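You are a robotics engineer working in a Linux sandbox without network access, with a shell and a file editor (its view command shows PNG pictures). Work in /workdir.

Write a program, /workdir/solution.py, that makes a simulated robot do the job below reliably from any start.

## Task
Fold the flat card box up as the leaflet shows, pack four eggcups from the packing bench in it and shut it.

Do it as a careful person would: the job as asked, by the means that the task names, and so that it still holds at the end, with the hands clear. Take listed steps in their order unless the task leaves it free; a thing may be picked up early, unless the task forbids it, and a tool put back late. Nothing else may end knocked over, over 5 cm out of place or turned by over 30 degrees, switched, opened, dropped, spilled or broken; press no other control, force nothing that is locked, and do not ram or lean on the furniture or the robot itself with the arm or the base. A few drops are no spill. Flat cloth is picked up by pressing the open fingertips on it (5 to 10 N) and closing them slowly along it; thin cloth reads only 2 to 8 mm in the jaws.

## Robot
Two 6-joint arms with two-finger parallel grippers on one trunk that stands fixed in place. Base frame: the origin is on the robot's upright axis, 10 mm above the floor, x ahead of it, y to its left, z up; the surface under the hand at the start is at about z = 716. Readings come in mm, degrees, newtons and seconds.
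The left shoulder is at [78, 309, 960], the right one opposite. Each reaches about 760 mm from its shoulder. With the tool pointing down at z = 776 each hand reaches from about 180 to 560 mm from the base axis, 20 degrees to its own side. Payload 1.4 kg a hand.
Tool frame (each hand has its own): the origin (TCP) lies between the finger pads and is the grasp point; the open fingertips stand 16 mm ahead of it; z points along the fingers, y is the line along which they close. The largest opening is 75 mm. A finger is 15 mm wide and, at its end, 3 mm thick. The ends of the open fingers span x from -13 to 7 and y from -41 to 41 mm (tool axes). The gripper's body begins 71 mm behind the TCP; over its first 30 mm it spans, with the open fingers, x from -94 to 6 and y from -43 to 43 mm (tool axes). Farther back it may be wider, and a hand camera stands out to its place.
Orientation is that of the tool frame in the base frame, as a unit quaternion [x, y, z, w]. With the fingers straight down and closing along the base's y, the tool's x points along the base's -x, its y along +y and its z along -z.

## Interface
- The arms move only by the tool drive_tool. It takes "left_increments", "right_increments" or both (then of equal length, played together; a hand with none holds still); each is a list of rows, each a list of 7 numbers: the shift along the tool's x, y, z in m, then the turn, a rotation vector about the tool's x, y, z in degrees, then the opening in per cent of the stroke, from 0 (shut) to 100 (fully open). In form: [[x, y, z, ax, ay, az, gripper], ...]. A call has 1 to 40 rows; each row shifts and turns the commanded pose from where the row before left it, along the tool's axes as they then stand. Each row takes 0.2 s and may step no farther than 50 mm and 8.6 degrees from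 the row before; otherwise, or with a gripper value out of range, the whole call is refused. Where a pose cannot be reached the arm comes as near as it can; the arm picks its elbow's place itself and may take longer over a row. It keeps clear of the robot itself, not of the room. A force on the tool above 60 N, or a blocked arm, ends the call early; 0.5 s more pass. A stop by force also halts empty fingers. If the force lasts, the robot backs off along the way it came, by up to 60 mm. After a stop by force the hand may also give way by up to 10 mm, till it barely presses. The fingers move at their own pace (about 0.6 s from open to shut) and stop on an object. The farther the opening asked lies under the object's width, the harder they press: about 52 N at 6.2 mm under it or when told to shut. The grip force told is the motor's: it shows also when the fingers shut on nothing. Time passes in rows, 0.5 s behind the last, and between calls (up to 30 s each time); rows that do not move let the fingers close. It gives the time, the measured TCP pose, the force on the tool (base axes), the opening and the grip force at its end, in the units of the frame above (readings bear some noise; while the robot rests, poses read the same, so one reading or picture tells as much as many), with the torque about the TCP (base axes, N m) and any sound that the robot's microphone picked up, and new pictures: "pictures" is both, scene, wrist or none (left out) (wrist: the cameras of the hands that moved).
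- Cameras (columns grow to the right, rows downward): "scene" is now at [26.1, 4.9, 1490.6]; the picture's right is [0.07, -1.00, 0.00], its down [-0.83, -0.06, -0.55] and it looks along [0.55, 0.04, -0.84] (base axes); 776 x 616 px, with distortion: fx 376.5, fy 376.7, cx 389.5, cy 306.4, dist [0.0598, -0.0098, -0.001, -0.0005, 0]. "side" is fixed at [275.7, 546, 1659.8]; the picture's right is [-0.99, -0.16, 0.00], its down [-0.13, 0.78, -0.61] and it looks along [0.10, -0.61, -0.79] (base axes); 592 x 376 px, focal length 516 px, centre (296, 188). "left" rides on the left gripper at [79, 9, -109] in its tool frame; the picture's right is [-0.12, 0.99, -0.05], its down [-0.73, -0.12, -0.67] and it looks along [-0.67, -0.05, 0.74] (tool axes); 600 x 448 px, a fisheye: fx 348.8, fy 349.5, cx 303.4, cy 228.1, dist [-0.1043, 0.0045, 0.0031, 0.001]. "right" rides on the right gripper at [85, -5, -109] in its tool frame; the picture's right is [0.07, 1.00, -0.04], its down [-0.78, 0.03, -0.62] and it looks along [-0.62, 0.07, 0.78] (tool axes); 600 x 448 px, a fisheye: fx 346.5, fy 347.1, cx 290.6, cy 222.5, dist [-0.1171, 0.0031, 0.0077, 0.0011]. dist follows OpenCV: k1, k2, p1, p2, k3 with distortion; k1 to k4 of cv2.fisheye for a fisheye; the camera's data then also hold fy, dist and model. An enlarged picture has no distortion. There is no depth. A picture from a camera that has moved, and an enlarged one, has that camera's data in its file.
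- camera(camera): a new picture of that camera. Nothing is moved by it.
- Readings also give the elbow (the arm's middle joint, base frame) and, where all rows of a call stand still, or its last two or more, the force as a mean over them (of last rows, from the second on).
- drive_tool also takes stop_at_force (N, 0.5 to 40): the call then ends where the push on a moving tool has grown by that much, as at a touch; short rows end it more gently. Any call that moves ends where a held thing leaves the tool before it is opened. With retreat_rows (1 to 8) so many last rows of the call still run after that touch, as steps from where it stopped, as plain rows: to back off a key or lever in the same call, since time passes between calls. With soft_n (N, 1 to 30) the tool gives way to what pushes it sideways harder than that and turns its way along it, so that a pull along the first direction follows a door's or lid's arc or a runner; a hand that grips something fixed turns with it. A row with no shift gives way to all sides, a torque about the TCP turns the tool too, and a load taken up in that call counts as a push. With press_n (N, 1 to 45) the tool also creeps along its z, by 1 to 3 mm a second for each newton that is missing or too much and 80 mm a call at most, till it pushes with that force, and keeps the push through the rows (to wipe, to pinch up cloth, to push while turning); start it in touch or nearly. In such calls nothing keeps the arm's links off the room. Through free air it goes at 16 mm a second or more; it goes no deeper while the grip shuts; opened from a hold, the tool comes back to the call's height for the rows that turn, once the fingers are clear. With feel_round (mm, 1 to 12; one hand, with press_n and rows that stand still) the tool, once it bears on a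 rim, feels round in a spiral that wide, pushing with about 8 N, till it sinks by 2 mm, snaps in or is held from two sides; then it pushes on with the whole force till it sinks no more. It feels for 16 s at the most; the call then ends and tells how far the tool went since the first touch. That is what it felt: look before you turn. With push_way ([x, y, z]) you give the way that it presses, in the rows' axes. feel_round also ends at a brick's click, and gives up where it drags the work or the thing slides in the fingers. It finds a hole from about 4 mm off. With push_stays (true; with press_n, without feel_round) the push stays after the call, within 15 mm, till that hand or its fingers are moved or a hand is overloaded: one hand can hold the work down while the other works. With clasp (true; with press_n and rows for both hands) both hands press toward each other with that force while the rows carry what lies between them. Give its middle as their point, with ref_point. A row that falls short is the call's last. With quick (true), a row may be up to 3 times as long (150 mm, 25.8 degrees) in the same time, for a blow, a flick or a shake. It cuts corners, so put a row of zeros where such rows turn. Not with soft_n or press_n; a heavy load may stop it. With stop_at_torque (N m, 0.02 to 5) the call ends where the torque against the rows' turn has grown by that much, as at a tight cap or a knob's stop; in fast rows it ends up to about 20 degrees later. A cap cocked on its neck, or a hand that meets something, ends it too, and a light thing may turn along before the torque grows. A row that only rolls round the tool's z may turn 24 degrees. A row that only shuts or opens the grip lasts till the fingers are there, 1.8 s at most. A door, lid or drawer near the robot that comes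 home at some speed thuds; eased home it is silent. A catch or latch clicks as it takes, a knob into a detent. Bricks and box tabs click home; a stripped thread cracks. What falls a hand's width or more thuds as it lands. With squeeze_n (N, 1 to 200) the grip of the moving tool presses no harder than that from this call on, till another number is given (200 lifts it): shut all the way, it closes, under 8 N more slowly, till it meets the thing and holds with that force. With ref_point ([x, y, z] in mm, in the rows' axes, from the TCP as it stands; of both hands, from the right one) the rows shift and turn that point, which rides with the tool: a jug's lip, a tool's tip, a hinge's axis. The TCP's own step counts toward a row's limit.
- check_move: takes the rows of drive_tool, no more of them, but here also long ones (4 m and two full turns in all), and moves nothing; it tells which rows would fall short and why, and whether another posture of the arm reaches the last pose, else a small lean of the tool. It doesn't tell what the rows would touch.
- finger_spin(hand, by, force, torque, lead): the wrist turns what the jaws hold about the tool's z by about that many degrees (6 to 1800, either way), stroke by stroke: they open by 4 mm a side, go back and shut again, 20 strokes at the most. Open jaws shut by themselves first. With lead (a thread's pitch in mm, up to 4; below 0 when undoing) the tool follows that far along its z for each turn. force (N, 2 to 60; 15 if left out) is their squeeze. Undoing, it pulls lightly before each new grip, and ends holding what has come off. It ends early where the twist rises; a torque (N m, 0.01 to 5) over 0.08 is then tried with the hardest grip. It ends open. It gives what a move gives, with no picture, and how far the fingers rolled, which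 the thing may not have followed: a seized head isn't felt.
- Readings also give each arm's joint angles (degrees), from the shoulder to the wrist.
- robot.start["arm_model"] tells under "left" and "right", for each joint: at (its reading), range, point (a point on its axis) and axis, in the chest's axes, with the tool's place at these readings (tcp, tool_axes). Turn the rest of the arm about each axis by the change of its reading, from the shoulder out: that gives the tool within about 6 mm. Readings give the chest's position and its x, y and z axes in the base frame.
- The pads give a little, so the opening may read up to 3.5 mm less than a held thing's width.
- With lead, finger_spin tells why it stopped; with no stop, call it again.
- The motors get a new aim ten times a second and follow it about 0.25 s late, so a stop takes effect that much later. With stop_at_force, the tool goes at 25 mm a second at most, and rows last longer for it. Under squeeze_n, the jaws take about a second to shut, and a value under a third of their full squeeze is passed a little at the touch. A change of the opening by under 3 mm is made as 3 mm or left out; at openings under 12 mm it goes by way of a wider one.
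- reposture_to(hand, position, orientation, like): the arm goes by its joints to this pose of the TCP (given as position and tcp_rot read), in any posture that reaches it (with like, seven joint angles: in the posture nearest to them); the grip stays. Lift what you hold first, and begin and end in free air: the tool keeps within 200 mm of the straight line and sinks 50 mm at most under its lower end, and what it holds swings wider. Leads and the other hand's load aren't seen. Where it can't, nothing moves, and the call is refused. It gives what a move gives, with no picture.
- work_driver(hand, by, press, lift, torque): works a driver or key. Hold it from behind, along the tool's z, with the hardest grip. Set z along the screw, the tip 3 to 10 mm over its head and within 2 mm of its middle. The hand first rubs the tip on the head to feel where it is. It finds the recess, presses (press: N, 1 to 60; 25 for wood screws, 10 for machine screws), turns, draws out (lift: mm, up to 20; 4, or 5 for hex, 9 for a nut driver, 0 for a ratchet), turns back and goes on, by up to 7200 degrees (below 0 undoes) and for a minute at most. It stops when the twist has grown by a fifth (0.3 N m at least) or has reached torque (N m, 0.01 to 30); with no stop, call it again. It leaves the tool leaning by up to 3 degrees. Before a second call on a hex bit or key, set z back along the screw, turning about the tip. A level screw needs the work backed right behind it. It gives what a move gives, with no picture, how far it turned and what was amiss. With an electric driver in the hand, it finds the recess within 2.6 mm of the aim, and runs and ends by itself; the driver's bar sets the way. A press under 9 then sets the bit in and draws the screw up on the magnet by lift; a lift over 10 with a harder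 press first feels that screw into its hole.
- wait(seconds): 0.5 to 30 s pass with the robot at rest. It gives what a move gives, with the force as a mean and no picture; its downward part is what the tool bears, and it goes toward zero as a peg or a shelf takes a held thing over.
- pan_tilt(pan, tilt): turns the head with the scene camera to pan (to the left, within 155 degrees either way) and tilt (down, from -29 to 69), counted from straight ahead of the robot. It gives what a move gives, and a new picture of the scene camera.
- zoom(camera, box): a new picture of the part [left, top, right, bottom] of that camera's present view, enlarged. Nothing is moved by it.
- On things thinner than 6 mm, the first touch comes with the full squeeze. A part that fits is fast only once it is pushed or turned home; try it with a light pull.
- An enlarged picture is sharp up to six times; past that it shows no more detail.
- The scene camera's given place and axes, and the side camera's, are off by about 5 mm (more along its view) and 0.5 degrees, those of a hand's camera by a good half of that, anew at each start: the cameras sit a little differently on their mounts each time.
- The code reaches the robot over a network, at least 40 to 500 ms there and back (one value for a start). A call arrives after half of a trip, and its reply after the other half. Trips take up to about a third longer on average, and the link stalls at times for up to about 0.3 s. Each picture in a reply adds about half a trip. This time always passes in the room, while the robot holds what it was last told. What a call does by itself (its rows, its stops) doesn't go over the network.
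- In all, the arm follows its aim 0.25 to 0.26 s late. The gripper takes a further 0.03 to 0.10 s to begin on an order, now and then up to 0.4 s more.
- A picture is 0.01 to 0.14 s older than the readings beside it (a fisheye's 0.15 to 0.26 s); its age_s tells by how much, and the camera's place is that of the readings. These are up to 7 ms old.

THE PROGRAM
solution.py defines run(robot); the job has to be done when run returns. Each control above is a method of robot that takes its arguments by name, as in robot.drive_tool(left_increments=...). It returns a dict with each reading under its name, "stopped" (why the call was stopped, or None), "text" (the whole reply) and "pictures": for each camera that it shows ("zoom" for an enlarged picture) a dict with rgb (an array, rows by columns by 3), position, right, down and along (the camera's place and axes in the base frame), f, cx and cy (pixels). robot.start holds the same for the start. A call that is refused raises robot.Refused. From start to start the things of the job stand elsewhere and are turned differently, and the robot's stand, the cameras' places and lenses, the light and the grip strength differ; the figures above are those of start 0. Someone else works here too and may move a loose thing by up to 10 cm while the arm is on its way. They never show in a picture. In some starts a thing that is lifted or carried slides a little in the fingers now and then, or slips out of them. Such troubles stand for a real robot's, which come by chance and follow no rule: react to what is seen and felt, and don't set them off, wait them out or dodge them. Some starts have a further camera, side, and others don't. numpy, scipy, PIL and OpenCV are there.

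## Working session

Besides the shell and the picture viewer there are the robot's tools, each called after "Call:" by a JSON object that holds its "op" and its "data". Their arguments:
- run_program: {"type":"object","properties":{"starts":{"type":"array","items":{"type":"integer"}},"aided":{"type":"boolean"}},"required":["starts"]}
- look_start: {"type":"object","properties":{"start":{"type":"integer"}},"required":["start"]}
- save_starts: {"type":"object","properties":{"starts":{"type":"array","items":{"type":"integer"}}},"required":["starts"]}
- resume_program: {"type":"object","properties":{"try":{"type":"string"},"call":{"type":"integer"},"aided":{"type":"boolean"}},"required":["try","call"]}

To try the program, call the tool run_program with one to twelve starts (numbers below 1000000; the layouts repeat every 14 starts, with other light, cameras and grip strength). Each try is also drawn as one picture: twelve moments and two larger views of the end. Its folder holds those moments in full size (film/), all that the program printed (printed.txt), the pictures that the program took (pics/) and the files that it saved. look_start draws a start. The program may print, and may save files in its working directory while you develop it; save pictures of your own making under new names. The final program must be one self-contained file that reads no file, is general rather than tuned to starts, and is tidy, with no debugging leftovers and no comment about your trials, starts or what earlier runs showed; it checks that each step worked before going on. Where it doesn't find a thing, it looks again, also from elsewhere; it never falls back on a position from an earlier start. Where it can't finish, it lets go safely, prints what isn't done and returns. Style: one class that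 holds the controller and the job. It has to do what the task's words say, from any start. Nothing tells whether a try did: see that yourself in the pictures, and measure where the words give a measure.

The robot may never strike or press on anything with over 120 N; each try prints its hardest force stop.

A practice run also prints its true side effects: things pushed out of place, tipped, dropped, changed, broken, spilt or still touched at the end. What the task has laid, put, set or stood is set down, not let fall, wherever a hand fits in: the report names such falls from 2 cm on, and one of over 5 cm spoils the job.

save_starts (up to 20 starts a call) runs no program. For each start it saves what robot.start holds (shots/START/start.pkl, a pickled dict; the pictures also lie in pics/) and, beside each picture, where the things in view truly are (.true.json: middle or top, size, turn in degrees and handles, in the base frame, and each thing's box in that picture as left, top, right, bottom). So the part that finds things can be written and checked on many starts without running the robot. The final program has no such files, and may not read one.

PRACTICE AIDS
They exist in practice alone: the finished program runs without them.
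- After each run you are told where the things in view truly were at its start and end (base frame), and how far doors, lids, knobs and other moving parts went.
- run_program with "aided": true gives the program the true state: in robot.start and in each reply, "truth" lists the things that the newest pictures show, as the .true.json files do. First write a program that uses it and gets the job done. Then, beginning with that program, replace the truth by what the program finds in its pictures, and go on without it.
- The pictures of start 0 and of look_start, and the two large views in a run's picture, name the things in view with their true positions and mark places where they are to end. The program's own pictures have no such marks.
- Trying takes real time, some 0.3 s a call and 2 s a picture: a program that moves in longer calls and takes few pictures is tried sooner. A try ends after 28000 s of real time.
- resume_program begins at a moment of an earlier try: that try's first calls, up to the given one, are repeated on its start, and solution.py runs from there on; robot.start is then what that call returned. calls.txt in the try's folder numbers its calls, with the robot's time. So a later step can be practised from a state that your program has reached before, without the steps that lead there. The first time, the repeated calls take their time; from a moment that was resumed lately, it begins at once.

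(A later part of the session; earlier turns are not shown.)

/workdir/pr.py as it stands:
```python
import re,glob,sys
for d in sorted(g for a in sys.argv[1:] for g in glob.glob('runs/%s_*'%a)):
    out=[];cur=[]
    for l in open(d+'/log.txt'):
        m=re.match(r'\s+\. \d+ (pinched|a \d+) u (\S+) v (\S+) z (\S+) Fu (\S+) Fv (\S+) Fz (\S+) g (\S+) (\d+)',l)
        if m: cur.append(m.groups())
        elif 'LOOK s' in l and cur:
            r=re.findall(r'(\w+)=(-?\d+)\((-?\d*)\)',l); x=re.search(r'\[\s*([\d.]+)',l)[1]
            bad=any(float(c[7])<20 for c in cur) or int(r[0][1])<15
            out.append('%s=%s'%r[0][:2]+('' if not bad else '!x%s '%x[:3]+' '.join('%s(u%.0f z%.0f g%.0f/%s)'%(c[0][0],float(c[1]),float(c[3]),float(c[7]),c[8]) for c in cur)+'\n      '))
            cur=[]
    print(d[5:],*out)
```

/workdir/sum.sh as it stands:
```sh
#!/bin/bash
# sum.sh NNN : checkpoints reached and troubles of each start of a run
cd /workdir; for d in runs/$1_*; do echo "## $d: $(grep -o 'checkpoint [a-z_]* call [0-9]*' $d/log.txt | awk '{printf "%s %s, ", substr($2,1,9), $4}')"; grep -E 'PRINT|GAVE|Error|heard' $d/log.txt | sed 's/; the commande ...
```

```bash
cd /workdir && cat src/f_job.py
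```

```text
    # ------------------------------------------------------------------ the job

    def calibrate(self, hand, spots):
        """Learns an arm's errors from pictures of the flat blank, taken over these spots in various postures."""
        side, obstacles, chance = -1 if hand == "left" else 1, self.obstacles(), np.random.default_rng(0)
        self.retire(OTHER[hand])
        for x, y in spots:
            for _ in range(60):
                toward = side * chance.uniform(0, 130)
                axes = down(toward + chance.uniform(-80, 80), chance.uniform(10, 45), toward)
                way = self.way((x, y, SAFE), axes, STROKE)
                if self.margin(hand, [way], obstacles) > 10:
                    self.swing(hand, way)
                    self.fit(self.shoot(hand))
                    break

    def glances(self):
        """Pictures from the head, turned one way after another, with both hands out of view."""
        self.let_go()
        for head in ((0, 62), (15, 55), (-20, 55)):
            self.scene = self.shoot("scene", head=head)
            yield self.scene

    def seek_box(self):
        for picture in self.glances():
            self.find_box(picture)
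            self.find_box(picture)
            if self.fit(picture)[0] and self.fit(self.overview())[0]:
                return
        raise RuntimeError("the box is not to be seen")

    def seek_cups(self):
        for picture in self.glances():
            self.cups = self.find_cups(picture)[:4]
            if len(self.cups) == 4:
                return
        raise RuntimeError("four upright eggcups are not to be seen")

    def look(self, folds={}, *pictures):
        """Measures the box; if it is not where it was, looks again with the hands away, and then everywhere."""
        if not self.measure([self.overview(), *pictures], folds):
            self.let_go()
            folds = {"back": self.state[FOLD["back"]], **folds}
            if not self.measure([self.overview(), *pictures], folds):
                self.seek_box()
                self.measure([self.overview(), *pictures], folds)

    def get_ready(self):
        """find the things and stand the eggcups aside"""
        self.seek_box()
        self.seek_cups()
        self.gauge_mount("right")
        self.calibrate("right", [(0, -60), (60, 0), (-80, 20), (-80, -80), (0, -160), (60, -80)])
        self.calibrate("left", [(0, 180), (60, 180), (-60, 180), (-40, 100)])
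        self.seek_cups()
        self.look()
        self.edges = [self.find_edge(self.scene, 0, np.array([300, 80, 0]), 0.25),
                      self.find_edge(self.scene, -90, np.array([520, 300, 0]), 0.6)]
        self.paper = self.find_paper(self.scene)
        self.home = np.array([np.clip(self.paper[np.abs(self.paper[:, 1] + 75) < 285, 0].min() - 175, 370, 398), -5, 0])
        self.clear_cups()

    def fetch_blank(self):
        """slide the blank between the hands"""
        name = "far side" if self.spot(81, -50)[0] < 505 else "near side"
        for least in (RAISED, 46):
            self.break_crease(name, least)
        self.shift(self.home)

    def gauge_arms(self):
        """gauge the arms over the blank"""
        for hand, spots in (("right", [(0, -300), (-60, -220), (80, -220), (90, -60), (90, 60), (0, 60), (-90, 60),
                                       (-90, -60), (0, -140), (0, -300)]),
                            ("left", [(0, 160), (-90, 100), (-90, -20), (0, -160), (90, -60), (90, 60), (90, 120),
                                      (0, 60), (0, -80), (0, 160)])):
            self.retire(OTHER[hand])
            self.gauge_mount(hand)
            self.calibrate(hand, spots)
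        self.forget(np.r_[np.arange(BOX[0]), BOX[2]], 0)

    def unfitness(self, places):
        """How bad places are for eggcups: in the way of box or hands, near the leaflet or an edge, or far off."""
        x, y = (places - self.home[:2]).T
        depths = [0 * x, np.minimum(np.interp(y, (40, 90), (225, 200)) - x, 365 - y)]
        for *middle, angle in np.linspace(self.state[BOX[[0, 1, 3]]], self.home, 6)[1:]:
            x, y = ((places - middle) @ turn(angle * EZ)[:2, :2]).T
            depths.append(np.minimum(175 - np.abs(x), 240 - y))
        reach = np.linalg.norm(places - self.model["left"]["point"][0, :2], axis=1)
        return (np.max(depths, 0) + np.maximum(70 - cdist(places, self.paper).min(1), 0)
                + 5 * sum(np.maximum(offset + 50 - places @ normal[:2], 0) for normal, offset in self.edges)
                + np.maximum(reach - 625, 0) + np.abs(reach - 350) / 100)

    def clear_cups(self):
        """Stands the eggcups on a free part of the bench, as far as they are not there."""
        places = np.mgrid[280:720:6, -60:560:6].reshape(2, -1).T
        for _ in range(12):
            feet, unfitness = np.array(self.cups)[:, :2], self.unfitness(places)
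            for i in np.argsort(-feet[:, 0]):
                costs = unfitness + 2 * np.maximum(78 - cdist(places, np.delete(feet, i, 0)).min(1), 0)
                if self.unfitness(feet)[i] > costs.min() + 15:
                    break
            else:
                return
            place = np.r_[places[costs.argmin()], self.state[BOX[2]]]
            if self.carry(self.cups.pop(i), place):
                self.cups.append(place)
            else:
                self.seek_cups()
        raise RuntimeError("no room could be cleared on the bench")

    def shift(self, place, slack=1.0):
        """Slides the box to a place (x, y, turn), unless it is there."""
        for again in range(5):
            if (np.abs(self.state[BOX[[0, 1, 3]]] - place) < (slack + again / 4) * np.array([8, 12, 3])).all():
                return
            self.let_go()
            self.drag(place)
            self.retire("right")
            self.look({name: self.state[FOLD[name]] for name in ("near side", "far side") if 40 < self.state[FOLD[name]] < 75})
        raise RuntimeError("the box does not slide to its place")

    def let_go(self):
        """Sets down what is held and takes the hands away, the one that presses harder last."""
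        for hand in sorted(HANDS, key=lambda hand: -self.force[hand][2]):
            way, opening = self.here(hand), self.reply[hand + "_opening"]
            if self.laden and hand == "left":
                self.move({hand: [way._replace(point=np.r_[way.point[:2], self.state[BOX[2]] + 18])]}, 6)
                self.laden = False
            if opening > way.grip + 1:
                self.move({hand: [self.here(hand)._replace(force=share * way.force) for share in (0.7, 0.4, 0)]})
                self.move({hand: [self.here(hand)._replace(grip=min(STROKE, opening + 15))] * 3}, squeeze_n=200)
            self.retire(hand)

    def fold(self, hand, name, least, folds, act, pin=None):
        """Repeats an act, with the other hand holding at pin, until the pictures show a crease's least angle."""
        for again in range(5):
            if self.state[FOLD[name]] >= least * (1 - 0.025 * max(0, again - 1)):
                return
            if again == 4:
                raise RuntimeError(f"the {name} does not stay folded")
            try:
                if pin:
                    self.pin(OTHER[hand], *pin)
                act(again)
            except RuntimeError as trouble:
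                print(f"While folding the {name}: {trouble}")
                self.let_go()
            self.look(folds, *[self.view(hand, name, folds)] if name != "back" else [])

    def view(self, hand, name, folds):
        """A hand's picture of a panel from above and, if it can be had, from outside; the hand then goes away."""
        def sight(option):
            return down(*option) @ (-0.33, 0, 0.94)

        def hover(option):
            return [self.way(target - 250 * sight(option) + down(*option) @ (-82, 0, 125), down(*option), STROKE)]

        out = heading(FLAPS[name][0]) if name in FLAPS else np.zeros(3)
        target = self.card(name, (*np.mean(PANELS[name][3], 0), 0), **folds)[0] * (1, 1, 0) - 15 * out + 15 * EZ
        ahead = bearing(self.spot(*target) - self.model[hand]["point"][0]) - self.state[BOX[3]]
        options = product(ahead + np.arange(-100, 101, 25), (0, 12, 24, 36), (ahead - 60, ahead, ahead + 60))
        options = sorted(options, key=lambda option: np.linalg.norm(sight(option) + EZ + 0.4 * out))
        self.rise(hand, 90)
        self.swing(hand, *hover(self.choose(hand, options, hover, 6)))
        picture = self.shoot(hand)
        self.retire(hand)
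        return picture

    def survey(self):
        """Takes the hands away, looks where the box is and makes sure that no eggcup is in the way."""
        self.let_go()
        self.seek_cups()
        self.look()
        self.clear_cups()
        self.retire("left")

    def pin(self, hand, x, y):
        """Has one hand hold the box down, unless it does so."""
        if self.force[hand][2] > -20 or np.linalg.norm(self.here(hand).point - self.spot(x, y)) > 20:
            self.survey()
            self.hold(hand, x, y)

    def inset(self, x, y):
        """How far a point of the box frame lies within the bench's near edge."""
        normal, offset = self.edges[0]
        return self.spot(x, y) @ normal - offset

    def break_crease(self, name, least=RAISED):
        """Raises a flat panel's edge so far that a finger can get behind it."""
        def act(again):
            if self.inset(*crease) > 17:
                self.let_go()
                self.prise(hand, name, crease, again)
            elif self.state[FOLD[name]] < RAISED:
                self.lift(hand, name)
            else:
                self.bend(hand, name, 108)

        x, y = PANELS[name][1]
        y = {"inner": 138, "far side": -70, "near side": -40, "far wing": -230, "near wing": -230}.get(name, y)
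        hand, crease = "left" if y > 0 else "right", (x or np.clip(55 - self.inset(0, y), 0, 40), y)
        self.fold(hand, name, least, {name: least + 13}, act)

    def break_creases(self):
        """lift the blank's edges off the bench"""
        for name in ("inner", "far side", "far wing", "flap", "near side", "near wing"):
            self.shift(self.home, 1.8)
            self.break_crease(name)

    def raise_sides(self):
        """raise the sides"""
        for side in ("far", "near"):
            name = side + " side"
            self.shift(self.home, 1.5)
            self.break_crease(name)
            self.fold("right", name, 86, {name: 90, side + " front ear": -28, side + " back ear": -28},
                      lambda again: self.bend("right", name, 150 + 3 * again, 11 + 2 * again, 10))

    def tuck_ears(self):
        """tuck the ears in"""
        for hand, end, along, pin in (("right", "back", -1, (10, 30)), ("left", "front", 1, (-8, -18))):
            self.shift(self.home, 1.8)
            for side, across in (("far", 1), ("near", -1)):
                name = f"{side} {end} ear"
                self.fold(hand, name, 72, {side + " side": 87, name: 85},
                          lambda again: self.tuck(hand, across, along), pin)

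    def fold_front(self):
        """raise the front wall and roll the inner wall into its slots"""
        def act(again):
            if self.state[FOLD["rim"]] + self.state[FOLD["inner"]] < 43:
                self.raise_front("left")
            else:
                self.crease_hem("left")

        pin, hem = (-8, -18), [FOLD[name] for name in ("front", "rim", "inner")]
        if not self.clicks:
            self.look()
            self.shift(self.home, 1.8)
            self.fold("left", "front", 35, {"front": 47, "inner": self.state[FOLD["inner"]]}, act, pin)
            self.fold("left", "inner", 38, {"front": 47, "inner": 48}, lambda again: self.crease_hem("left"), pin)
            self.pin("right", *pin)
            self.forget(hem, 6, (52, 35, 70))                            # how it stands if it springs open again
            self.roll_hem("left")
            self.latch_hem()
        if not self.clicks:
            raise RuntimeError("the tabs have not clicked into their slots")
        self.forget(hem + [FOLD[side + part] for side in ("far", "near") for part in (" side", " front ear")], 1, 90)

    def lift_lid(self):
        """raise the lid off the bench"""
        self.let_go()
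        self.look({"back": 9})
        self.fold("right", "back", 6, {"back": 17}, lambda again: self.swing_back(25), (0, 5))

    def fold_back(self):
        """fold the back wall"""
        if self.inset(0, 0) < 80:
            self.home[:2] = min(435, self.edges[0][1] + 100), -15
            self.shift(self.home)
        self.break_crease("flap")
        self.pin("left", 0, 5)
        self.swing_back(0)
        self.retire("right")
        self.look({"back": 7})

    def fold_lid(self):
        """fold the lid's wings and flap"""
        for name in ("far wing", "near wing", "flap"):
            self.break_crease(name)
        for name in ("far wing", "near wing"):
            self.fold("right", name, 91, {name: 95}, lambda again: self.bend("right", name, 165, 6, 0.5 + again))
        self.fold("right", "flap", 45, {"flap": 58}, lambda again: self.bend("right", "flap", 105))

    def pack(self):
        """set the four eggcups in the box"""
        for _ in range(4):
            self.seek_cups()
            if all(map(self.packed, self.cups)):
                return
            while not all(map(self.packed, self.cups)):
                self.cups.sort(key=lambda cup: (self.packed(cup), cup[0]))
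                cup = self.cups.pop(0)
                place = max((self.spot(x, y, THICK) for x in (36, -36) for y in (-37, 31)),
                            key=lambda spot: min(60, *(np.linalg.norm(spot - other) for other in self.cups)))
                if not self.carry(cup, place):
                    break
                self.cups.append(place)
        raise RuntimeError("not all eggcups stand in the box")

    def is_shut(self):
        """Finds how far the lid has come over or sprung back; tells whether it is shut."""
        self.let_go()
        lid = [FOLD["back"], FOLD["lid"], FOLD["flap"]]
        ajar, over = [self.state[lid], (33, 4, 60), (45, 22, 60), (50, 45, 60)], [(88, 80, 80), (88, 94, 85)]
        for _ in range(2):
            picture, state, doubt, fits = self.overview(), self.state, self.doubt, []
            in_sight = any(map(self.packed, self.find_cups(picture, self.spot(0, 0), 110)))
            for folds in ajar if in_sight else over:
                self.state, self.doubt = state.copy(), doubt.copy()
                self.forget(lid, 5, folds)
                self.forget(BOX[[0, 1, 3]], (8, 8, 3))
                found, sought = self.fit(picture)
                fits.append((found / max(sought, 1), self.state, self.doubt))
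                log("   lid", folds, found, sought, self.state[[FOLD["back"], FOLD["lid"], FOLD["flap"]]])  # DEV
            share, self.state, self.doubt = max(fits, key=lambda fit: fit[0])
            if share:
                return self.state[FOLD["back"]] + self.state[FOLD["lid"]] > 173
            self.seek_box()
        raise RuntimeError("the lid is not to be seen")

    def shut(self):
        """shut the lid"""
        if not self.is_shut():
            self.bring_lid()
            self.tuck_flap()
            if not self.is_shut():
                raise RuntimeError("the lid does not stay shut")

    def attempt(self, step):
        """Does a step of the job, starting it afresh after a trouble; tells whether it is done."""
        for _ in range(3):
            try:
                step()
                return True
            except (RuntimeError, self.robot.Refused) as trouble:
                print(f"While trying to {step.__doc__}: {trouble}")
                with suppress(RuntimeError, self.robot.Refused):
                    self.let_go()
        return False
```

Call:
{"op": "run_program", "data": {"starts": [147,148,149,150,151,152,154], "aided": true}}

```text
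start 147: the program ran to its end; ended at 1642 s after 618 calls; force stops 0; side effects: none; picture: runs/086_start147/film.png
truly, at the start (base frame, mm): flat card box middle [410.0, -264.0, 732.0], turned -178.0 degrees; eggcup middle [476.0, -15.0, 748.0], turned 152.0 degrees; flat card box inside top [410.0, -265.0, 733.0], turned -178.0 degrees; eggcup middle [283.0, -34.0, 748.0], turned 6.0 degrees; eggcup middle [377.0, 135.0, 748.0], turned 31.0 degrees; eggcup middle [589.0, 118.0, 748.0], turned -136.0 degrees; flat card box right side middle [303.0, -268.0, 732.0], turned to -0.0 degrees (shut 90.0, open 0.0); flat card box back wall middle [415.0, -376.0, 732.0], turned to -0.0 degrees (shut 90.0, open 0.0); flat card box left side middle [517.0, -259.0, 732.0], turned to -0.0 degrees (shut 90.0, open 0.0); flat card box right back ear middle [308.0, -380.0, 732.0], turned to 0.0 degrees (shut 90.0, open 0.0); flat card box front wall middle [405.0, -151.0, 732.0], turned to -0.0 degrees (shut 90.0, open 0.0); flat card box left back ear middle [522.0, -371.0, 732.0], turned to 0.0 degrees (shut 90.0, open 0.0); flat card box right front ear middle [299.0, -156.0, 732.0], turned to -0.0 degrees (shut 90.0, open 0.0); flat card box wall top middle [404.0, -122.0, 732.0], turned to -0.0 degrees (shut 90.0, open 0.0); flat card box inner wall middle [403.0, -94.0, 732.0], turned to -0.0 degrees (shut 90.0, open 0.0); flat card box left front ear middle [512.0, -147.0, 732.0], turned to -0.0 degrees (shut 90.0, open 0.0)
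truly, at the end (base frame, mm): flat card box middle [396.0, -8.0, 732.0], turned -180.0 degrees; eggcup middle [434.0, 24.0, 751.0], turned -178.0 degrees; flat card box inside top [396.0, -9.0, 733.0], turned -180.0 degrees; eggcup middle [364.0, -46.0, 751.0], turned 61.0 degrees; eggcup middle [359.0, 22.0, 751.0], turned 65.0 degrees; eggcup middle [432.0, -46.0, 751.0], turned -121.0 degrees; paperweight middle [295.0, 743.0, 777.0], turned 3.0 degrees; folded green t-shirt middle [248.0, 757.0, 759.0]; folded green t-shirt middle [254.0, 752.0, 740.0]; saucer middle [523.0, 752.0, 743.0], turned 12.0 degrees
truly, parts that move: flat card box right side turns from 90 (shut) to 0 (open) degrees: -0 at the start, -0 to 158.7 on the way, 89.5 at the end; flat card box back wall turns from 90 (shut) to 0 (open) degrees: -0 at the start, -2 to 90.5 on the way, 89.2 at the end; flat card box left side turns from 90 (shut) to 0 (open) degrees: -0 at the start, -0 to 147.1 on the way, 88.6 at the end; flat card box right back ear turns from 90 (shut) to 0 (open) degrees: 0 at the start, -71.3 to 143 on the way, 89.5 at the end; flat card box front wall turns from 90 (shut) to 0 (open) degrees: -0 at the start, -0.1 to 90.6 on the way, 89.6 at the end; flat card box left back ear turns from 90 (shut) to 0 (open) degrees: 0 at the start, -28.9 to 143.3 on the way, 89.5 at the end; flat card box right front ear turns from 90 (shut) to 0 (open) degrees: -0 at the start, -71.3 to 145.8 on the way, 89.6 at the end; flat card box wall top turns from 90 (shut) to 0 (open) degrees: -0 at the start, -0 to 79.8 on the way, 78.2 at the end

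start 148: the program ran to its end; ended at 1800 s after 620 calls; force stops 0; side effects: none; picture: runs/086_start148/film.png
truly, at the start (base frame, mm): flat card box middle [409.0, -245.0, 728.0], turned 153.0 degrees; eggcup middle [378.0, 153.0, 743.0], turned 60.0 degrees; flat card box inside top [409.0, -247.0, 729.0], turned 153.0 degrees; eggcup middle [514.0, 126.0, 743.0], turned -157.0 degrees; eggcup middle [514.0, 28.0, 743.0], turned 123.0 degrees; eggcup middle [370.0, -7.0, 743.0], turned -33.0 degrees; flat card box right side middle [314.0, -197.0, 728.0], turned to -0.0 degrees (shut 90.0, open 0.0); flat card box right front ear middle [364.0, -97.0, 728.0], turned to -0.0 degrees (shut 90.0, open 0.0); flat card box right back ear middle [264.0, -297.0, 728.0], turned to 0.0 degrees (shut 90.0, open 0.0); paperweight middle [395.0, 716.0, 772.0], turned 2.0 degrees; folded green t-shirt middle [347.0, 727.0, 756.0]; flat card box front wall middle [460.0, -145.0, 728.0], turned to -0.0 degrees (shut 90.0, open 0.0); folded green t-shirt middle [354.0, 722.0, 736.0]; flat card box back wall middle [359.0, -346.0, 728.0], turned to -0.0 degrees (shut 90.0, open 0.0); flat card box wall top middle [473.0, -119.0, 728.0], turned to -0.0 degrees (shut 90.0, open 0.0); flat card box inner wall middle [486.0, -94.0, 728.0], turned to -0.0 degrees (shut 90.0, open 0.0)
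truly, at the end (base frame, mm): flat card box middle [400.0, -8.0, 728.0], turned -179.0 degrees; eggcup middle [372.0, -42.0, 746.0], turned 153.0 degrees; flat card box inside top [400.0, -9.0, 729.0], turned -179.0 degrees; eggcup middle [443.0, 25.0, 746.0], turned -142.0 degrees; eggcup middle [442.0, -45.0, 746.0], turned 90.0 degrees; eggcup middle [372.0, 24.0, 746.0], turned 27.0 degrees; folded green t-shirt middle [347.0, 727.0, 756.0]; paperweight middle [395.0, 716.0, 772.0], turned 2.0 degrees; folded green t-shirt middle [354.0, 722.0, 736.0]
truly, parts that move: flat card box right side turns from 90 (shut) to 0 (open) degrees: -0 at the start, -0 to 158.3 on the way, 89.6 at the end; flat card box right front ear turns from 90 (shut) to 0 (open) degrees: -0 at the start, -70.3 to 144.5 on the way, 89.6 at the end; flat card box right back ear turns from 90 (shut) to 0 (open) degrees: 0 at the start, -70.2 to 147 on the way, 89.5 at the end; flat card box front wall turns from 90 (shut) to 0 (open) degrees: -0 at the start, -0.1 to 90.6 on the way, 89.5 at the end; flat card box back wall turns from 90 (shut) to 0 (open) degrees: -0 at the start, -1 to 90.5 on the way, 88 at the end; flat card box wall top turns from 90 (shut) to 0 (open) degrees: -0 at the start, -0.5 to 79.9 on the way, 79.5 at the end; flat card box inner wall turns from 90 (shut) to 0 (open) degrees: -0 at the start, -0.5 to 125.5 on the way, 99.5 at the end; flat card box lid flap turns from 90 (shut) to 0 (open) degrees: 0 at the start, 0 to 113.8 on the way, 85.3 at the end

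start 149: the program ran to its end; ended at 1871 s after 669 calls; force stops 0; side effects: none; picture: runs/086_start149/film.png
truly, at the start (base frame, mm): flat card box middle [366.0, -256.0, 732.0], turned -177.0 degrees; eggcup middle [470.0, 59.0, 748.0], turned 102.0 degrees; flat card box inside top [366.0, -257.0, 734.0], turned -177.0 degrees; eggcup middle [374.0, 110.0, 748.0], turned 97.0 degrees; eggcup middle [466.0, 178.0, 748.0], turned 179.0 degrees; eggcup middle [345.0, 48.0, 748.0], turned -1.0 degrees; flat card box front wall middle [361.0, -144.0, 732.0], turned to -0.0 degrees (shut 90.0, open 0.0); flat card box wall top middle [359.0, -115.0, 732.0], turned to -0.0 degrees (shut 90.0, open 0.0); flat card box right front ear middle [254.0, -149.0, 732.0], turned to -0.0 degrees (shut 90.0, open 0.0); flat card box right side middle [259.0, -261.0, 732.0], turned to -0.0 degrees (shut 90.0, open 0.0); flat card box inner wall middle [358.0, -86.0, 732.0], turned to -0.0 degrees (shut 90.0, open 0.0); flat card box left front ear middle [468.0, -138.0, 732.0], turned to -0.0 degrees (shut 90.0, open 0.0); flat card box left side middle [473.0, -250.0, 732.0], turned to -0.0 degrees (shut 90.0, open 0.0); flat card box back wall middle [372.0, -368.0, 732.0], turned to -0.0 degrees (shut 90.0, open 0.0); flat card box right back ear middle [265.0, -373.0, 732.0], turned to 0.0 degrees (shut 90.0, open 0.0); flat card box left back ear middle [479.0, -362.0, 732.0], turned to 0.0 degrees (shut 90.0, open 0.0)
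truly, at the end (base frame, mm): flat card box middle [393.0, -6.0, 732.0], turned 179.0 degrees; eggcup middle [435.0, 25.0, 751.0], turned 131.0 degrees; flat card box inside top [393.0, -8.0, 734.0], turned 179.0 degrees; eggcup middle [433.0, -43.0, 751.0], turned -166.0 degrees; eggcup middle [362.0, -42.0, 751.0], turned 127.0 degrees; eggcup middle [364.0, 26.0, 751.0], turned 45.0 degrees; paperweight middle [348.0, 741.0, 777.0], turned -1.0 degrees; folded green t-shirt middle [301.0, 755.0, 760.0]; folded green t-shirt middle [307.0, 750.0, 740.0]
truly, parts that move: flat card box front wall turns from 90 (shut) to 0 (open) degrees: -0 at the start, -0.1 to 90.6 on the way, 89.5 at the end; flat card box wall top turns from 90 (shut) to 0 (open) degrees: -0 at the start, -0.1 to 84 on the way, 82.5 at the end; flat card box right front ear turns from 90 (shut) to 0 (open) degrees: -0 at the start, -72.9 to 147 on the way, 89.6 at the end; flat card box right side turns from 90 (shut) to 0 (open) degrees: -0 at the start, -0 to 159.1 on the way, 89.7 at the end; flat card box inner wall turns from 90 (shut) to 0 (open) degrees: -0 at the start, -0 to 126.7 on the way, 96.7 at the end; flat card box left front ear turns from 90 (shut) to 0 (open) degrees: -0 at the start, -29.2 to 147.1 on the way, 89.6 at the end; flat card box left side turns from 90 (shut) to 0 (open) degrees: -0 at the start, -0 to 147.1 on the way, 88.8 at the end; flat card box back wall turns from 90 (shut) to 0 (open) degrees: -0 at the start, -0.7 to 90.5 on the way, 88 at the end

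start 150: the program ran to its end; ended at 1396 s after 552 calls; force stops 0; side effects: none; picture: runs/086_start150/film.png
truly, at the start (base frame, mm): flat card box middle [518.0, -193.0, 729.0], turned 147.0 degrees; eggcup middle [341.0, 7.0, 745.0], turned -51.0 degrees; flat card box inside top [517.0, -194.0, 730.0], turned 147.0 degrees; eggcup middle [386.0, 183.0, 745.0], turned 73.0 degrees; eggcup middle [398.0, 111.0, 745.0], turned -124.0 degrees; eggcup middle [501.0, 56.0, 745.0], turned 161.0 degrees; flat card box right back ear middle [368.0, -230.0, 729.0], turned to 0.0 degrees (shut 90.0, open 0.0); flat card box right side middle [428.0, -135.0, 729.0], turned to -0.0 degrees (shut 90.0, open 0.0); flat card box right lid wing middle [317.0, -329.0, 729.0], turned to 0.0 degrees (shut 90.0, open 0.0); flat card box back wall middle [458.0, -288.0, 729.0], turned to -0.0 degrees (shut 90.0, open 0.0); flat card box right front ear middle [488.0, -40.0, 729.0], turned to -0.0 degrees (shut 90.0, open 0.0); flat card box lid middle [400.0, -378.0, 729.0], turned to 0.0 degrees (shut 90.0, open 0.0); flat card box front wall middle [578.0, -98.0, 729.0], turned to -0.0 degrees (shut 90.0, open 0.0); flat card box inner wall middle [609.0, -50.0, 729.0], turned to -0.0 degrees (shut 90.0, open 0.0); flat card box wall top middle [594.0, -74.0, 729.0], turned to -0.0 degrees (shut 90.0, open 0.0); flat card box lid flap middle [345.0, -464.0, 729.0], turned to 0.0 degrees (shut 90.0, open 0.0)
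truly, at the end (base frame, mm): flat card box middle [387.0, -32.0, 729.0], turned 177.0 degrees; eggcup middle [601.0, 293.0, 745.0], turned -168.0 degrees; flat card box inside top [387.0, -33.0, 730.0], turned 177.0 degrees; eggcup middle [597.0, 215.0, 745.0], turned -109.0 degrees; eggcup middle [621.0, 136.0, 745.0], turned 73.0 degrees; eggcup middle [663.0, 347.0, 745.0], turned 24.0 degrees; folded green t-shirt middle [274.0, 749.0, 757.0]; paperweight middle [323.0, 753.0, 774.0], turned 21.0 degrees; folded green t-shirt middle [282.0, 746.0, 737.0]; flat card box lid flap middle [372.0, -351.0, 737.0], turned to 22.0 degrees (shut 90.0, open 0.0); flat card box right lid wing middle [281.0, -250.0, 736.0], turned to 22.1 degrees (shut 90.0, open 0.0); flat card box lid middle [377.0, -251.0, 729.0], turned to 0.0 degrees (shut 90.0, open 0.0)
truly, parts that move: flat card box right back ear turns from 90 (shut) to 0 (open) degrees: 0 at the start, -69.3 to 145.9 on the way, 84.2 at the end; flat card box right side turns from 90 (shut) to 0 (open) degrees: -0 at the start, -0 to 158.1 on the way, 86.3 at the end; flat card box right lid wing turns from 90 (shut) to 0 (open) degrees: 0 at the start, 0 to 48.4 on the way, 22.1 at the end; flat card box back wall turns from 90 (shut) to 0 (open) degrees: -0 at the start, -1.9 to 1.2 on the way, -0 at the end; flat card box right front ear turns from 90 (shut) to 0 (open) degrees: -0 at the start, -69.4 to 140.1 on the way, 83.6 at the end; flat card box lid turns from 90 (shut) to 0 (open) degrees: 0 at the start, -0.2 to 0.1 on the way, 0 at the end; flat card box front wall turns from 90 (shut) to 0 (open) degrees: -0 at the start, -0.3 to 90.9 on the way, 47.2 at the end; flat card box inner wall turns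 from 90 (shut) to 0 (open) degrees: -0 at the start, -0.6 to 133.2 on the way, 77.1 at the end

start 151: the program ran to its end; ended at 998 s after 410 calls; force stops 0; side effects: cup box on the floor; picture: runs/086_start151/film.png
truly, at the start (base frame, mm): flat card box middle [537.0, -54.0, 730.0], turned 161.0 degrees; eggcup middle [539.0, 188.0, 746.0], turned 175.0 degrees; flat card box inside top [536.0, -56.0, 731.0], turned 161.0 degrees; eggcup middle [382.0, 289.0, 746.0], turned 95.0 degrees; eggcup middle [336.0, 107.0, 746.0], turned 27.0 degrees; eggcup middle [458.0, 208.0, 746.0], turned 155.0 degrees; flat card box right back ear middle [400.0, -126.0, 730.0], turned to 0.0 degrees (shut 90.0, open 0.0); flat card box right lid wing middle [374.0, -234.0, 730.0], turned to 0.0 degrees (shut 90.0, open 0.0); flat card box right side middle [435.0, -20.0, 730.0], turned to -0.0 degrees (shut 90.0, open 0.0); flat card box back wall middle [501.0, -160.0, 730.0], turned to -0.0 degrees (shut 90.0, open 0.0); flat card box lid middle [466.0, -262.0, 730.0], turned to 0.0 degrees (shut 90.0, open 0.0); flat card box right front ear middle [472.0, 87.0, 730.0], turned to -0.0 degrees (shut 90.0, open 0.0); flat card box lid flap middle [434.0, -359.0, 730.0], turned to 0.0 degrees (shut 90.0, open 0.0); flat card box inner wall middle [591.0, 107.0, 730.0], turned to -0.0 degrees (shut 90.0, open 0.0); flat card box left back ear middle [602.0, -194.0, 730.0], turned to 0.0 degrees (shut 90.0, open 0.0); flat card box front wall middle [573.0, 52.0, 730.0], turned to -0.0 degrees (shut 90.0, open 0.0)
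truly, at the end (base frame, mm): flat card box middle [348.0, 212.0, 26.0], turned 168.0 degrees; eggcup middle [409.0, 380.0, 746.0], turned -155.0 degrees; flat card box inside top [348.0, 210.0, 27.0], turned 168.0 degrees; eggcup middle [341.0, 424.0, 746.0], turned -160.0 degrees; eggcup middle [485.0, 357.0, 746.0], turned 111.0 degrees; eggcup middle [538.0, 418.0, 746.0], turned 72.0 degrees
truly, parts that move: flat card box right back ear turns from 90 (shut) to 0 (open) degrees: 0 at the start, 0 to 0 on the way, 0 at the end; flat card box right lid wing turns from 90 (shut) to 0 (open) degrees: 0 at the start, 0 to 49.7 on the way, 22.3 at the end; flat card box right side turns from 90 (shut) to 0 (open) degrees: -0 at the start, -0 to 116.6 on the way, 67.5 at the end; flat card box back wall turns from 90 (shut) to 0 (open) degrees: -0 at the start, -0.2 to 0.9 on the way, -0 at the end; flat card box lid turns from 90 (shut) to 0 (open) degrees: 0 at the start, -0.3 to 0.1 on the way, 0 at the end; flat card box right front ear turns from 90 (shut) to 0 (open) degrees: -0 at the start, -0 to -0 on the way, -0 at the end; flat card box lid flap turns from 90 (shut) to 0 (open) degrees: 0 at the start, 0 to 48.7 on the way, 20.8 at the end; flat card box inner wall turns from 90 (shut) to 0 (open) degrees: -0 at the start, -0.1 to 39.5 on the way, 16.2 at the end

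start 152: the program ran to its end; ended at 1439 s after 569 calls; force stops 0; side effects: none; picture: runs/086_start152/film.png
truly, at the start (base frame, mm): flat card box middle [460.0, -295.0, 736.0], turned 179.0 degrees; eggcup middle [596.0, 43.0, 752.0], turned -97.0 degrees; flat card box inside top [460.0, -297.0, 738.0], turned 179.0 degrees; eggcup middle [533.0, -37.0, 752.0], turned 137.0 degrees; eggcup middle [334.0, -1.0, 752.0], turned 20.0 degrees; eggcup middle [378.0, 80.0, 752.0], turned 26.0 degrees; flat card box right front ear middle [354.0, -182.0, 736.0], turned to -0.0 degrees (shut 90.0, open 0.0); flat card box right side middle [353.0, -294.0, 736.0], turned to -0.0 degrees (shut 90.0, open 0.0); flat card box front wall middle [461.0, -183.0, 736.0], turned to -0.0 degrees (shut 90.0, open 0.0); flat card box wall top middle [462.0, -154.0, 736.0], turned to -0.0 degrees (shut 90.0, open 0.0); flat card box inner wall middle [462.0, -126.0, 736.0], turned to -0.0 degrees (shut 90.0, open 0.0); flat card box right back ear middle [352.0, -406.0, 736.0], turned to 0.0 degrees (shut 90.0, open 0.0); flat card box back wall middle [459.0, -408.0, 736.0], turned to -0.0 degrees (shut 90.0, open 0.0); flat card box left front ear middle [568.0, -184.0, 736.0], turned to -0.0 degrees (shut 90.0, open 0.0); flat card box left side middle [568.0, -296.0, 736.0], turned to -0.0 degrees (shut 90.0, open 0.0); flat card box right lid wing middle [361.0, -517.0, 736.0], turned to 0.0 degrees (shut 90.0, open 0.0)
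truly, at the end (base frame, mm): flat card box middle [391.0, -8.0, 736.0], turned 178.0 degrees; eggcup middle [427.0, 19.0, 755.0], turned -68.0 degrees; flat card box inside top [391.0, -10.0, 738.0], turned 178.0 degrees; eggcup middle [426.0, -49.0, 755.0], turned 166.0 degrees; eggcup middle [353.0, -48.0, 755.0], turned 56.0 degrees; eggcup middle [356.0, 23.0, 755.0], turned 65.0 degrees; paperweight middle [364.0, 765.0, 781.0], turned -41.0 degrees; folded green t-shirt middle [337.0, 805.0, 764.0]; folded green t-shirt middle [339.0, 797.0, 744.0]
truly, parts that move: flat card box right front ear turns from 90 (shut) to 0 (open) degrees: -0 at the start, -68.4 to 147 on the way, 89.6 at the end; flat card box right side turns from 90 (shut) to 0 (open) degrees: -0 at the start, -0 to 157.9 on the way, 89.7 at the end; flat card box front wall turns from 90 (shut) to 0 (open) degrees: -0 at the start, -0.2 to 90.6 on the way, 89.5 at the end; flat card box wall top turns from 90 (shut) to 0 (open) degrees: -0 at the start, -0.4 to 82.7 on the way, 81.3 at the end; flat card box inner wall turns from 90 (shut) to 0 (open) degrees: -0 at the start, -0 to 126.1 on the way, 97.8 at the end; flat card box right back ear turns from 90 (shut) to 0 (open) degrees: 0 at the start, -68.4 to 148.9 on the way, 89.8 at the end; flat card box back wall turns from 90 (shut) to 0 (open) degrees: -0 at the start, -1.4 to 90.5 on the way, 87.9 at the end; flat card box left front ear turns from 90 (shut) to 0 (open) degrees: -0 at the start, -28.8 to 147.8 on the way, 89.6 at the end

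start 154: the program ran to its end; ended at 1537 s after 597 calls; force stops 0; side effects: none; picture: runs/086_start154/film.png
truly, at the start (base frame, mm): flat card box middle [380.0, -240.0, 717.0], turned 163.0 degrees; eggcup middle [298.0, 67.0, 732.0], turned -6.0 degrees; flat card box inside top [379.0, -241.0, 718.0], turned 163.0 degrees; eggcup middle [331.0, 156.0, 732.0], turned 34.0 degrees; eggcup middle [510.0, 174.0, 732.0], turned -155.0 degrees; eggcup middle [404.0, 65.0, 732.0], turned 135.0 degrees; flat card box right side middle [277.0, -208.0, 717.0], turned to -0.0 degrees (shut 90.0, open 0.0); flat card box right front ear middle [310.0, -101.0, 717.0], turned to -0.0 degrees (shut 90.0, open 0.0); flat card box front wall middle [412.0, -132.0, 717.0], turned to -0.0 degrees (shut 90.0, open 0.0); flat card box right back ear middle [245.0, -315.0, 717.0], turned to 0.0 degrees (shut 90.0, open 0.0); flat card box back wall middle [347.0, -347.0, 717.0], turned to -0.0 degrees (shut 90.0, open 0.0); flat card box wall top middle [421.0, -105.0, 717.0], turned to -0.0 degrees (shut 90.0, open 0.0); flat card box left side middle [482.0, -271.0, 717.0], turned to -0.0 degrees (shut 90.0, open 0.0); flat card box inner wall middle [429.0, -77.0, 717.0], turned to -0.0 degrees (shut 90.0, open 0.0); flat card box left front ear middle [515.0, -163.0, 717.0], turned to -0.0 degrees (shut 90.0, open 0.0); flat card box left back ear middle [449.0, -378.0, 717.0], turned to 0.0 degrees (shut 90.0, open 0.0)
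truly, at the end (base frame, mm): flat card box middle [405.0, -18.0, 717.0], turned 180.0 degrees; eggcup middle [373.0, 13.0, 735.0], turned -140.0 degrees; flat card box inside top [405.0, -20.0, 718.0], turned 180.0 degrees; eggcup middle [442.0, 13.0, 735.0], turned 164.0 degrees; eggcup middle [441.0, -54.0, 735.0], turned 65.0 degrees; eggcup middle [370.0, -56.0, 735.0], turned 40.0 degrees; paperweight middle [386.0, 797.0, 761.0], turned -19.0 degrees; folded green t-shirt middle [346.0, 827.0, 745.0]; folded green t-shirt middle [351.0, 820.0, 725.0]; saucer middle [561.0, 712.0, 728.0], turned 27.0 degrees
truly, parts that move: flat card box right side turns from 90 (shut) to 0 (open) degrees: -0 at the start, -0 to 158 on the way, 89.5 at the end; flat card box right front ear turns from 90 (shut) to 0 (open) degrees: -0 at the start, -69.1 to 145.2 on the way, 89.6 at the end; flat card box front wall turns from 90 (shut) to 0 (open) degrees: -0 at the start, -0.1 to 90.6 on the way, 89.5 at the end; flat card box right back ear turns from 90 (shut) to 0 (open) degrees: 0 at the start, -69.1 to 147.8 on the way, 89.6 at the end; flat card box back wall turns from 90 (shut) to 0 (open) degrees: -0 at the start, -1.1 to 90.5 on the way, 90 at the end; flat card box wall top turns from 90 (shut) to 0 (open) degrees: -0 at the start, -0.4 to 79.7 on the way, 79.5 at the end; flat card box left side turns from 90 (shut) to 0 (open) degrees: -0 at the start, -0 to 150.9 on the way, 88.8 at the end; flat card box inner wall turns from 90 (shut) to 0 (open) degrees: -0 at the start, -0.1 to 125.7 on the way, 99.5 at the end
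```

```bash
cd /workdir && ./sum.sh 086 8; ./py pr.py 086
```

```text
## runs/086_start147: get_ready 71, fetch_bla 125, gauge_arm 177, break_cre 293, raise_sid 355, tuck_ears 411, fold_fron 451, fold_back 470, fold_lid 529, lift_lid 546, pack 596, shut 618, 
 1 >> 449 heard: click, click
## runs/086_start148: get_ready 90, fetch_bla 148, gauge_arm 200, break_cre 316, raise_sid 375, tuck_ears 431, fold_fron 469, fold_back 488, fold_lid 548, lift_lid 551, pack 598, shut 620, 
 1 >> 467 heard: click, click
## runs/086_start149: get_ready 82, fetch_bla 160, gauge_arm 212, break_cre 357, raise_sid 415, tuck_ears 471, fold_fron 508, fold_back 527, fold_lid 586, lift_lid 589, pack 647, shut 669, 
 1 >> 506 heard: click, click
## runs/086_start150: get_ready 79, fetch_bla 137, gauge_arm 189, break_cre 343, raise_sid 382, tuck_ears 446, 
 3 trying to raise the front wall and roll the inner wall into its slots: the tabs have not clicked into their slots @ ['fold_front']
 1 GAVE UP fold_front
## runs/086_start151: get_ready 82, fetch_bla 140, gauge_arm 192, break_cre 309, 
 1 >> 377 heard: thud
 1 >> 378 heard: thud
 1 trying to raise the sides: the box is not to be seen @ ['raise_sides', 'fold', 'look', 'seek_box']
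 2 trying to raise the sides: the box is not to be seen @ ['raise_sides', 'shift', 'look', 'seek_box']
 1 GAVE UP raise_sides
## runs/086_start152: get_ready 82, fetch_bla 140, gauge_arm 192, break_cre 289, raise_sid 327, tuck_ears 383, fold_fron 421, fold_back 440, fold_lid 499, lift_lid 502, pack 549, shut 569, 
 1 >> 419 heard: click, click
## runs/086_start154: get_ready 81, fetch_bla 139, gauge_arm 191, break_cre 288, raise_sid 346, tuck_ears 410, fold_fron 449, fold_back 468, fold_lid 527, lift_lid 530, pack 577, shut 597, 
 1 >> 447 heard: click, click
086_start147 FS=21 FS=51 inner=5!x396 p(u60 z-1 g72/17) a(u48 z24 g63/16) p(u60 z-1 g73/11) a(u-12 z6 g0/42)
       inner=24 FW=23 flap=22 NS=28 NW=26
086_start148 FS=21 FS=45 FS=80!x409 p(u34 z-2 g67/7) a(u-11 z15 g17/5)
       inner=9!x406 p(u55 z-5 g65/19) a(u51 z20 g63/18) p(u56 z-5 g67/10) a(u-5 z8 g6/0)
       inner=22 FW=23 flap=18 NS=23 NW=21
086_start149 FS=23 FS=40 FS=83!x360 p(u35 z-1 g67/7) a(u-9 z14 g16/6)
       inner=16 FW=27 flap=24 NS=2!x405 p(u61 z-2 g74/18) a(u-8 z5 g0/45) p(u61 z-1 g73/17) a(u-4 z9 g0/41)
       NS=3!x402 p(u57 z-2 g70/22) a(u-8 z5 g0/45) p(u57 z-2 g71/15) a(u-7 z9 g0/45)
       NS=23 NW=23
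086_start150 NS=24 NS=42 NS=81!x512 p(u41 z-5 g69/9) a(u-12 z14 g19/8)
       inner=4!x395 p(u52 z-11 g64/16) a(u44 z14 g63/18) p(u56 z-11 g70/13) a(u-16 z-2 g0/39)
       inner=19 FS=20 FW=23 flap=22 NW=0!x388 p(u52 z-5 g62/20) a(u-11 z2 g0/0) p(u51 z-5 g61/16) a(u-12 z3 g0/15)
       NW=3!x388 p(u52 z-5 g62/20) a(u-12 z2 g0/39) p(u52 z-4 g59/16) a(u-8 z4 g0/0)
       NW=21
086_start151 NS=17 NS=25 NS=68!x538 p(u48 z-6 g66/6) a(u0 z6 g3/9)
       inner=18 FS=19 FW=21 flap=20 NW=21
086_start152 NS=20 NS=36 NS=71!x465 p(u38 z-3 g57/10) a(u-3 z10 g9/5)
       inner=17 FS=21 FW=22 flap=20 NW=21
086_start154 FS=22 FS=44 FS=80!x373 p(u32 z-4 g63/9) a(u-11 z14 g17/5)
       inner=19 FS=78 flap=20 FS=77 FS=77
```

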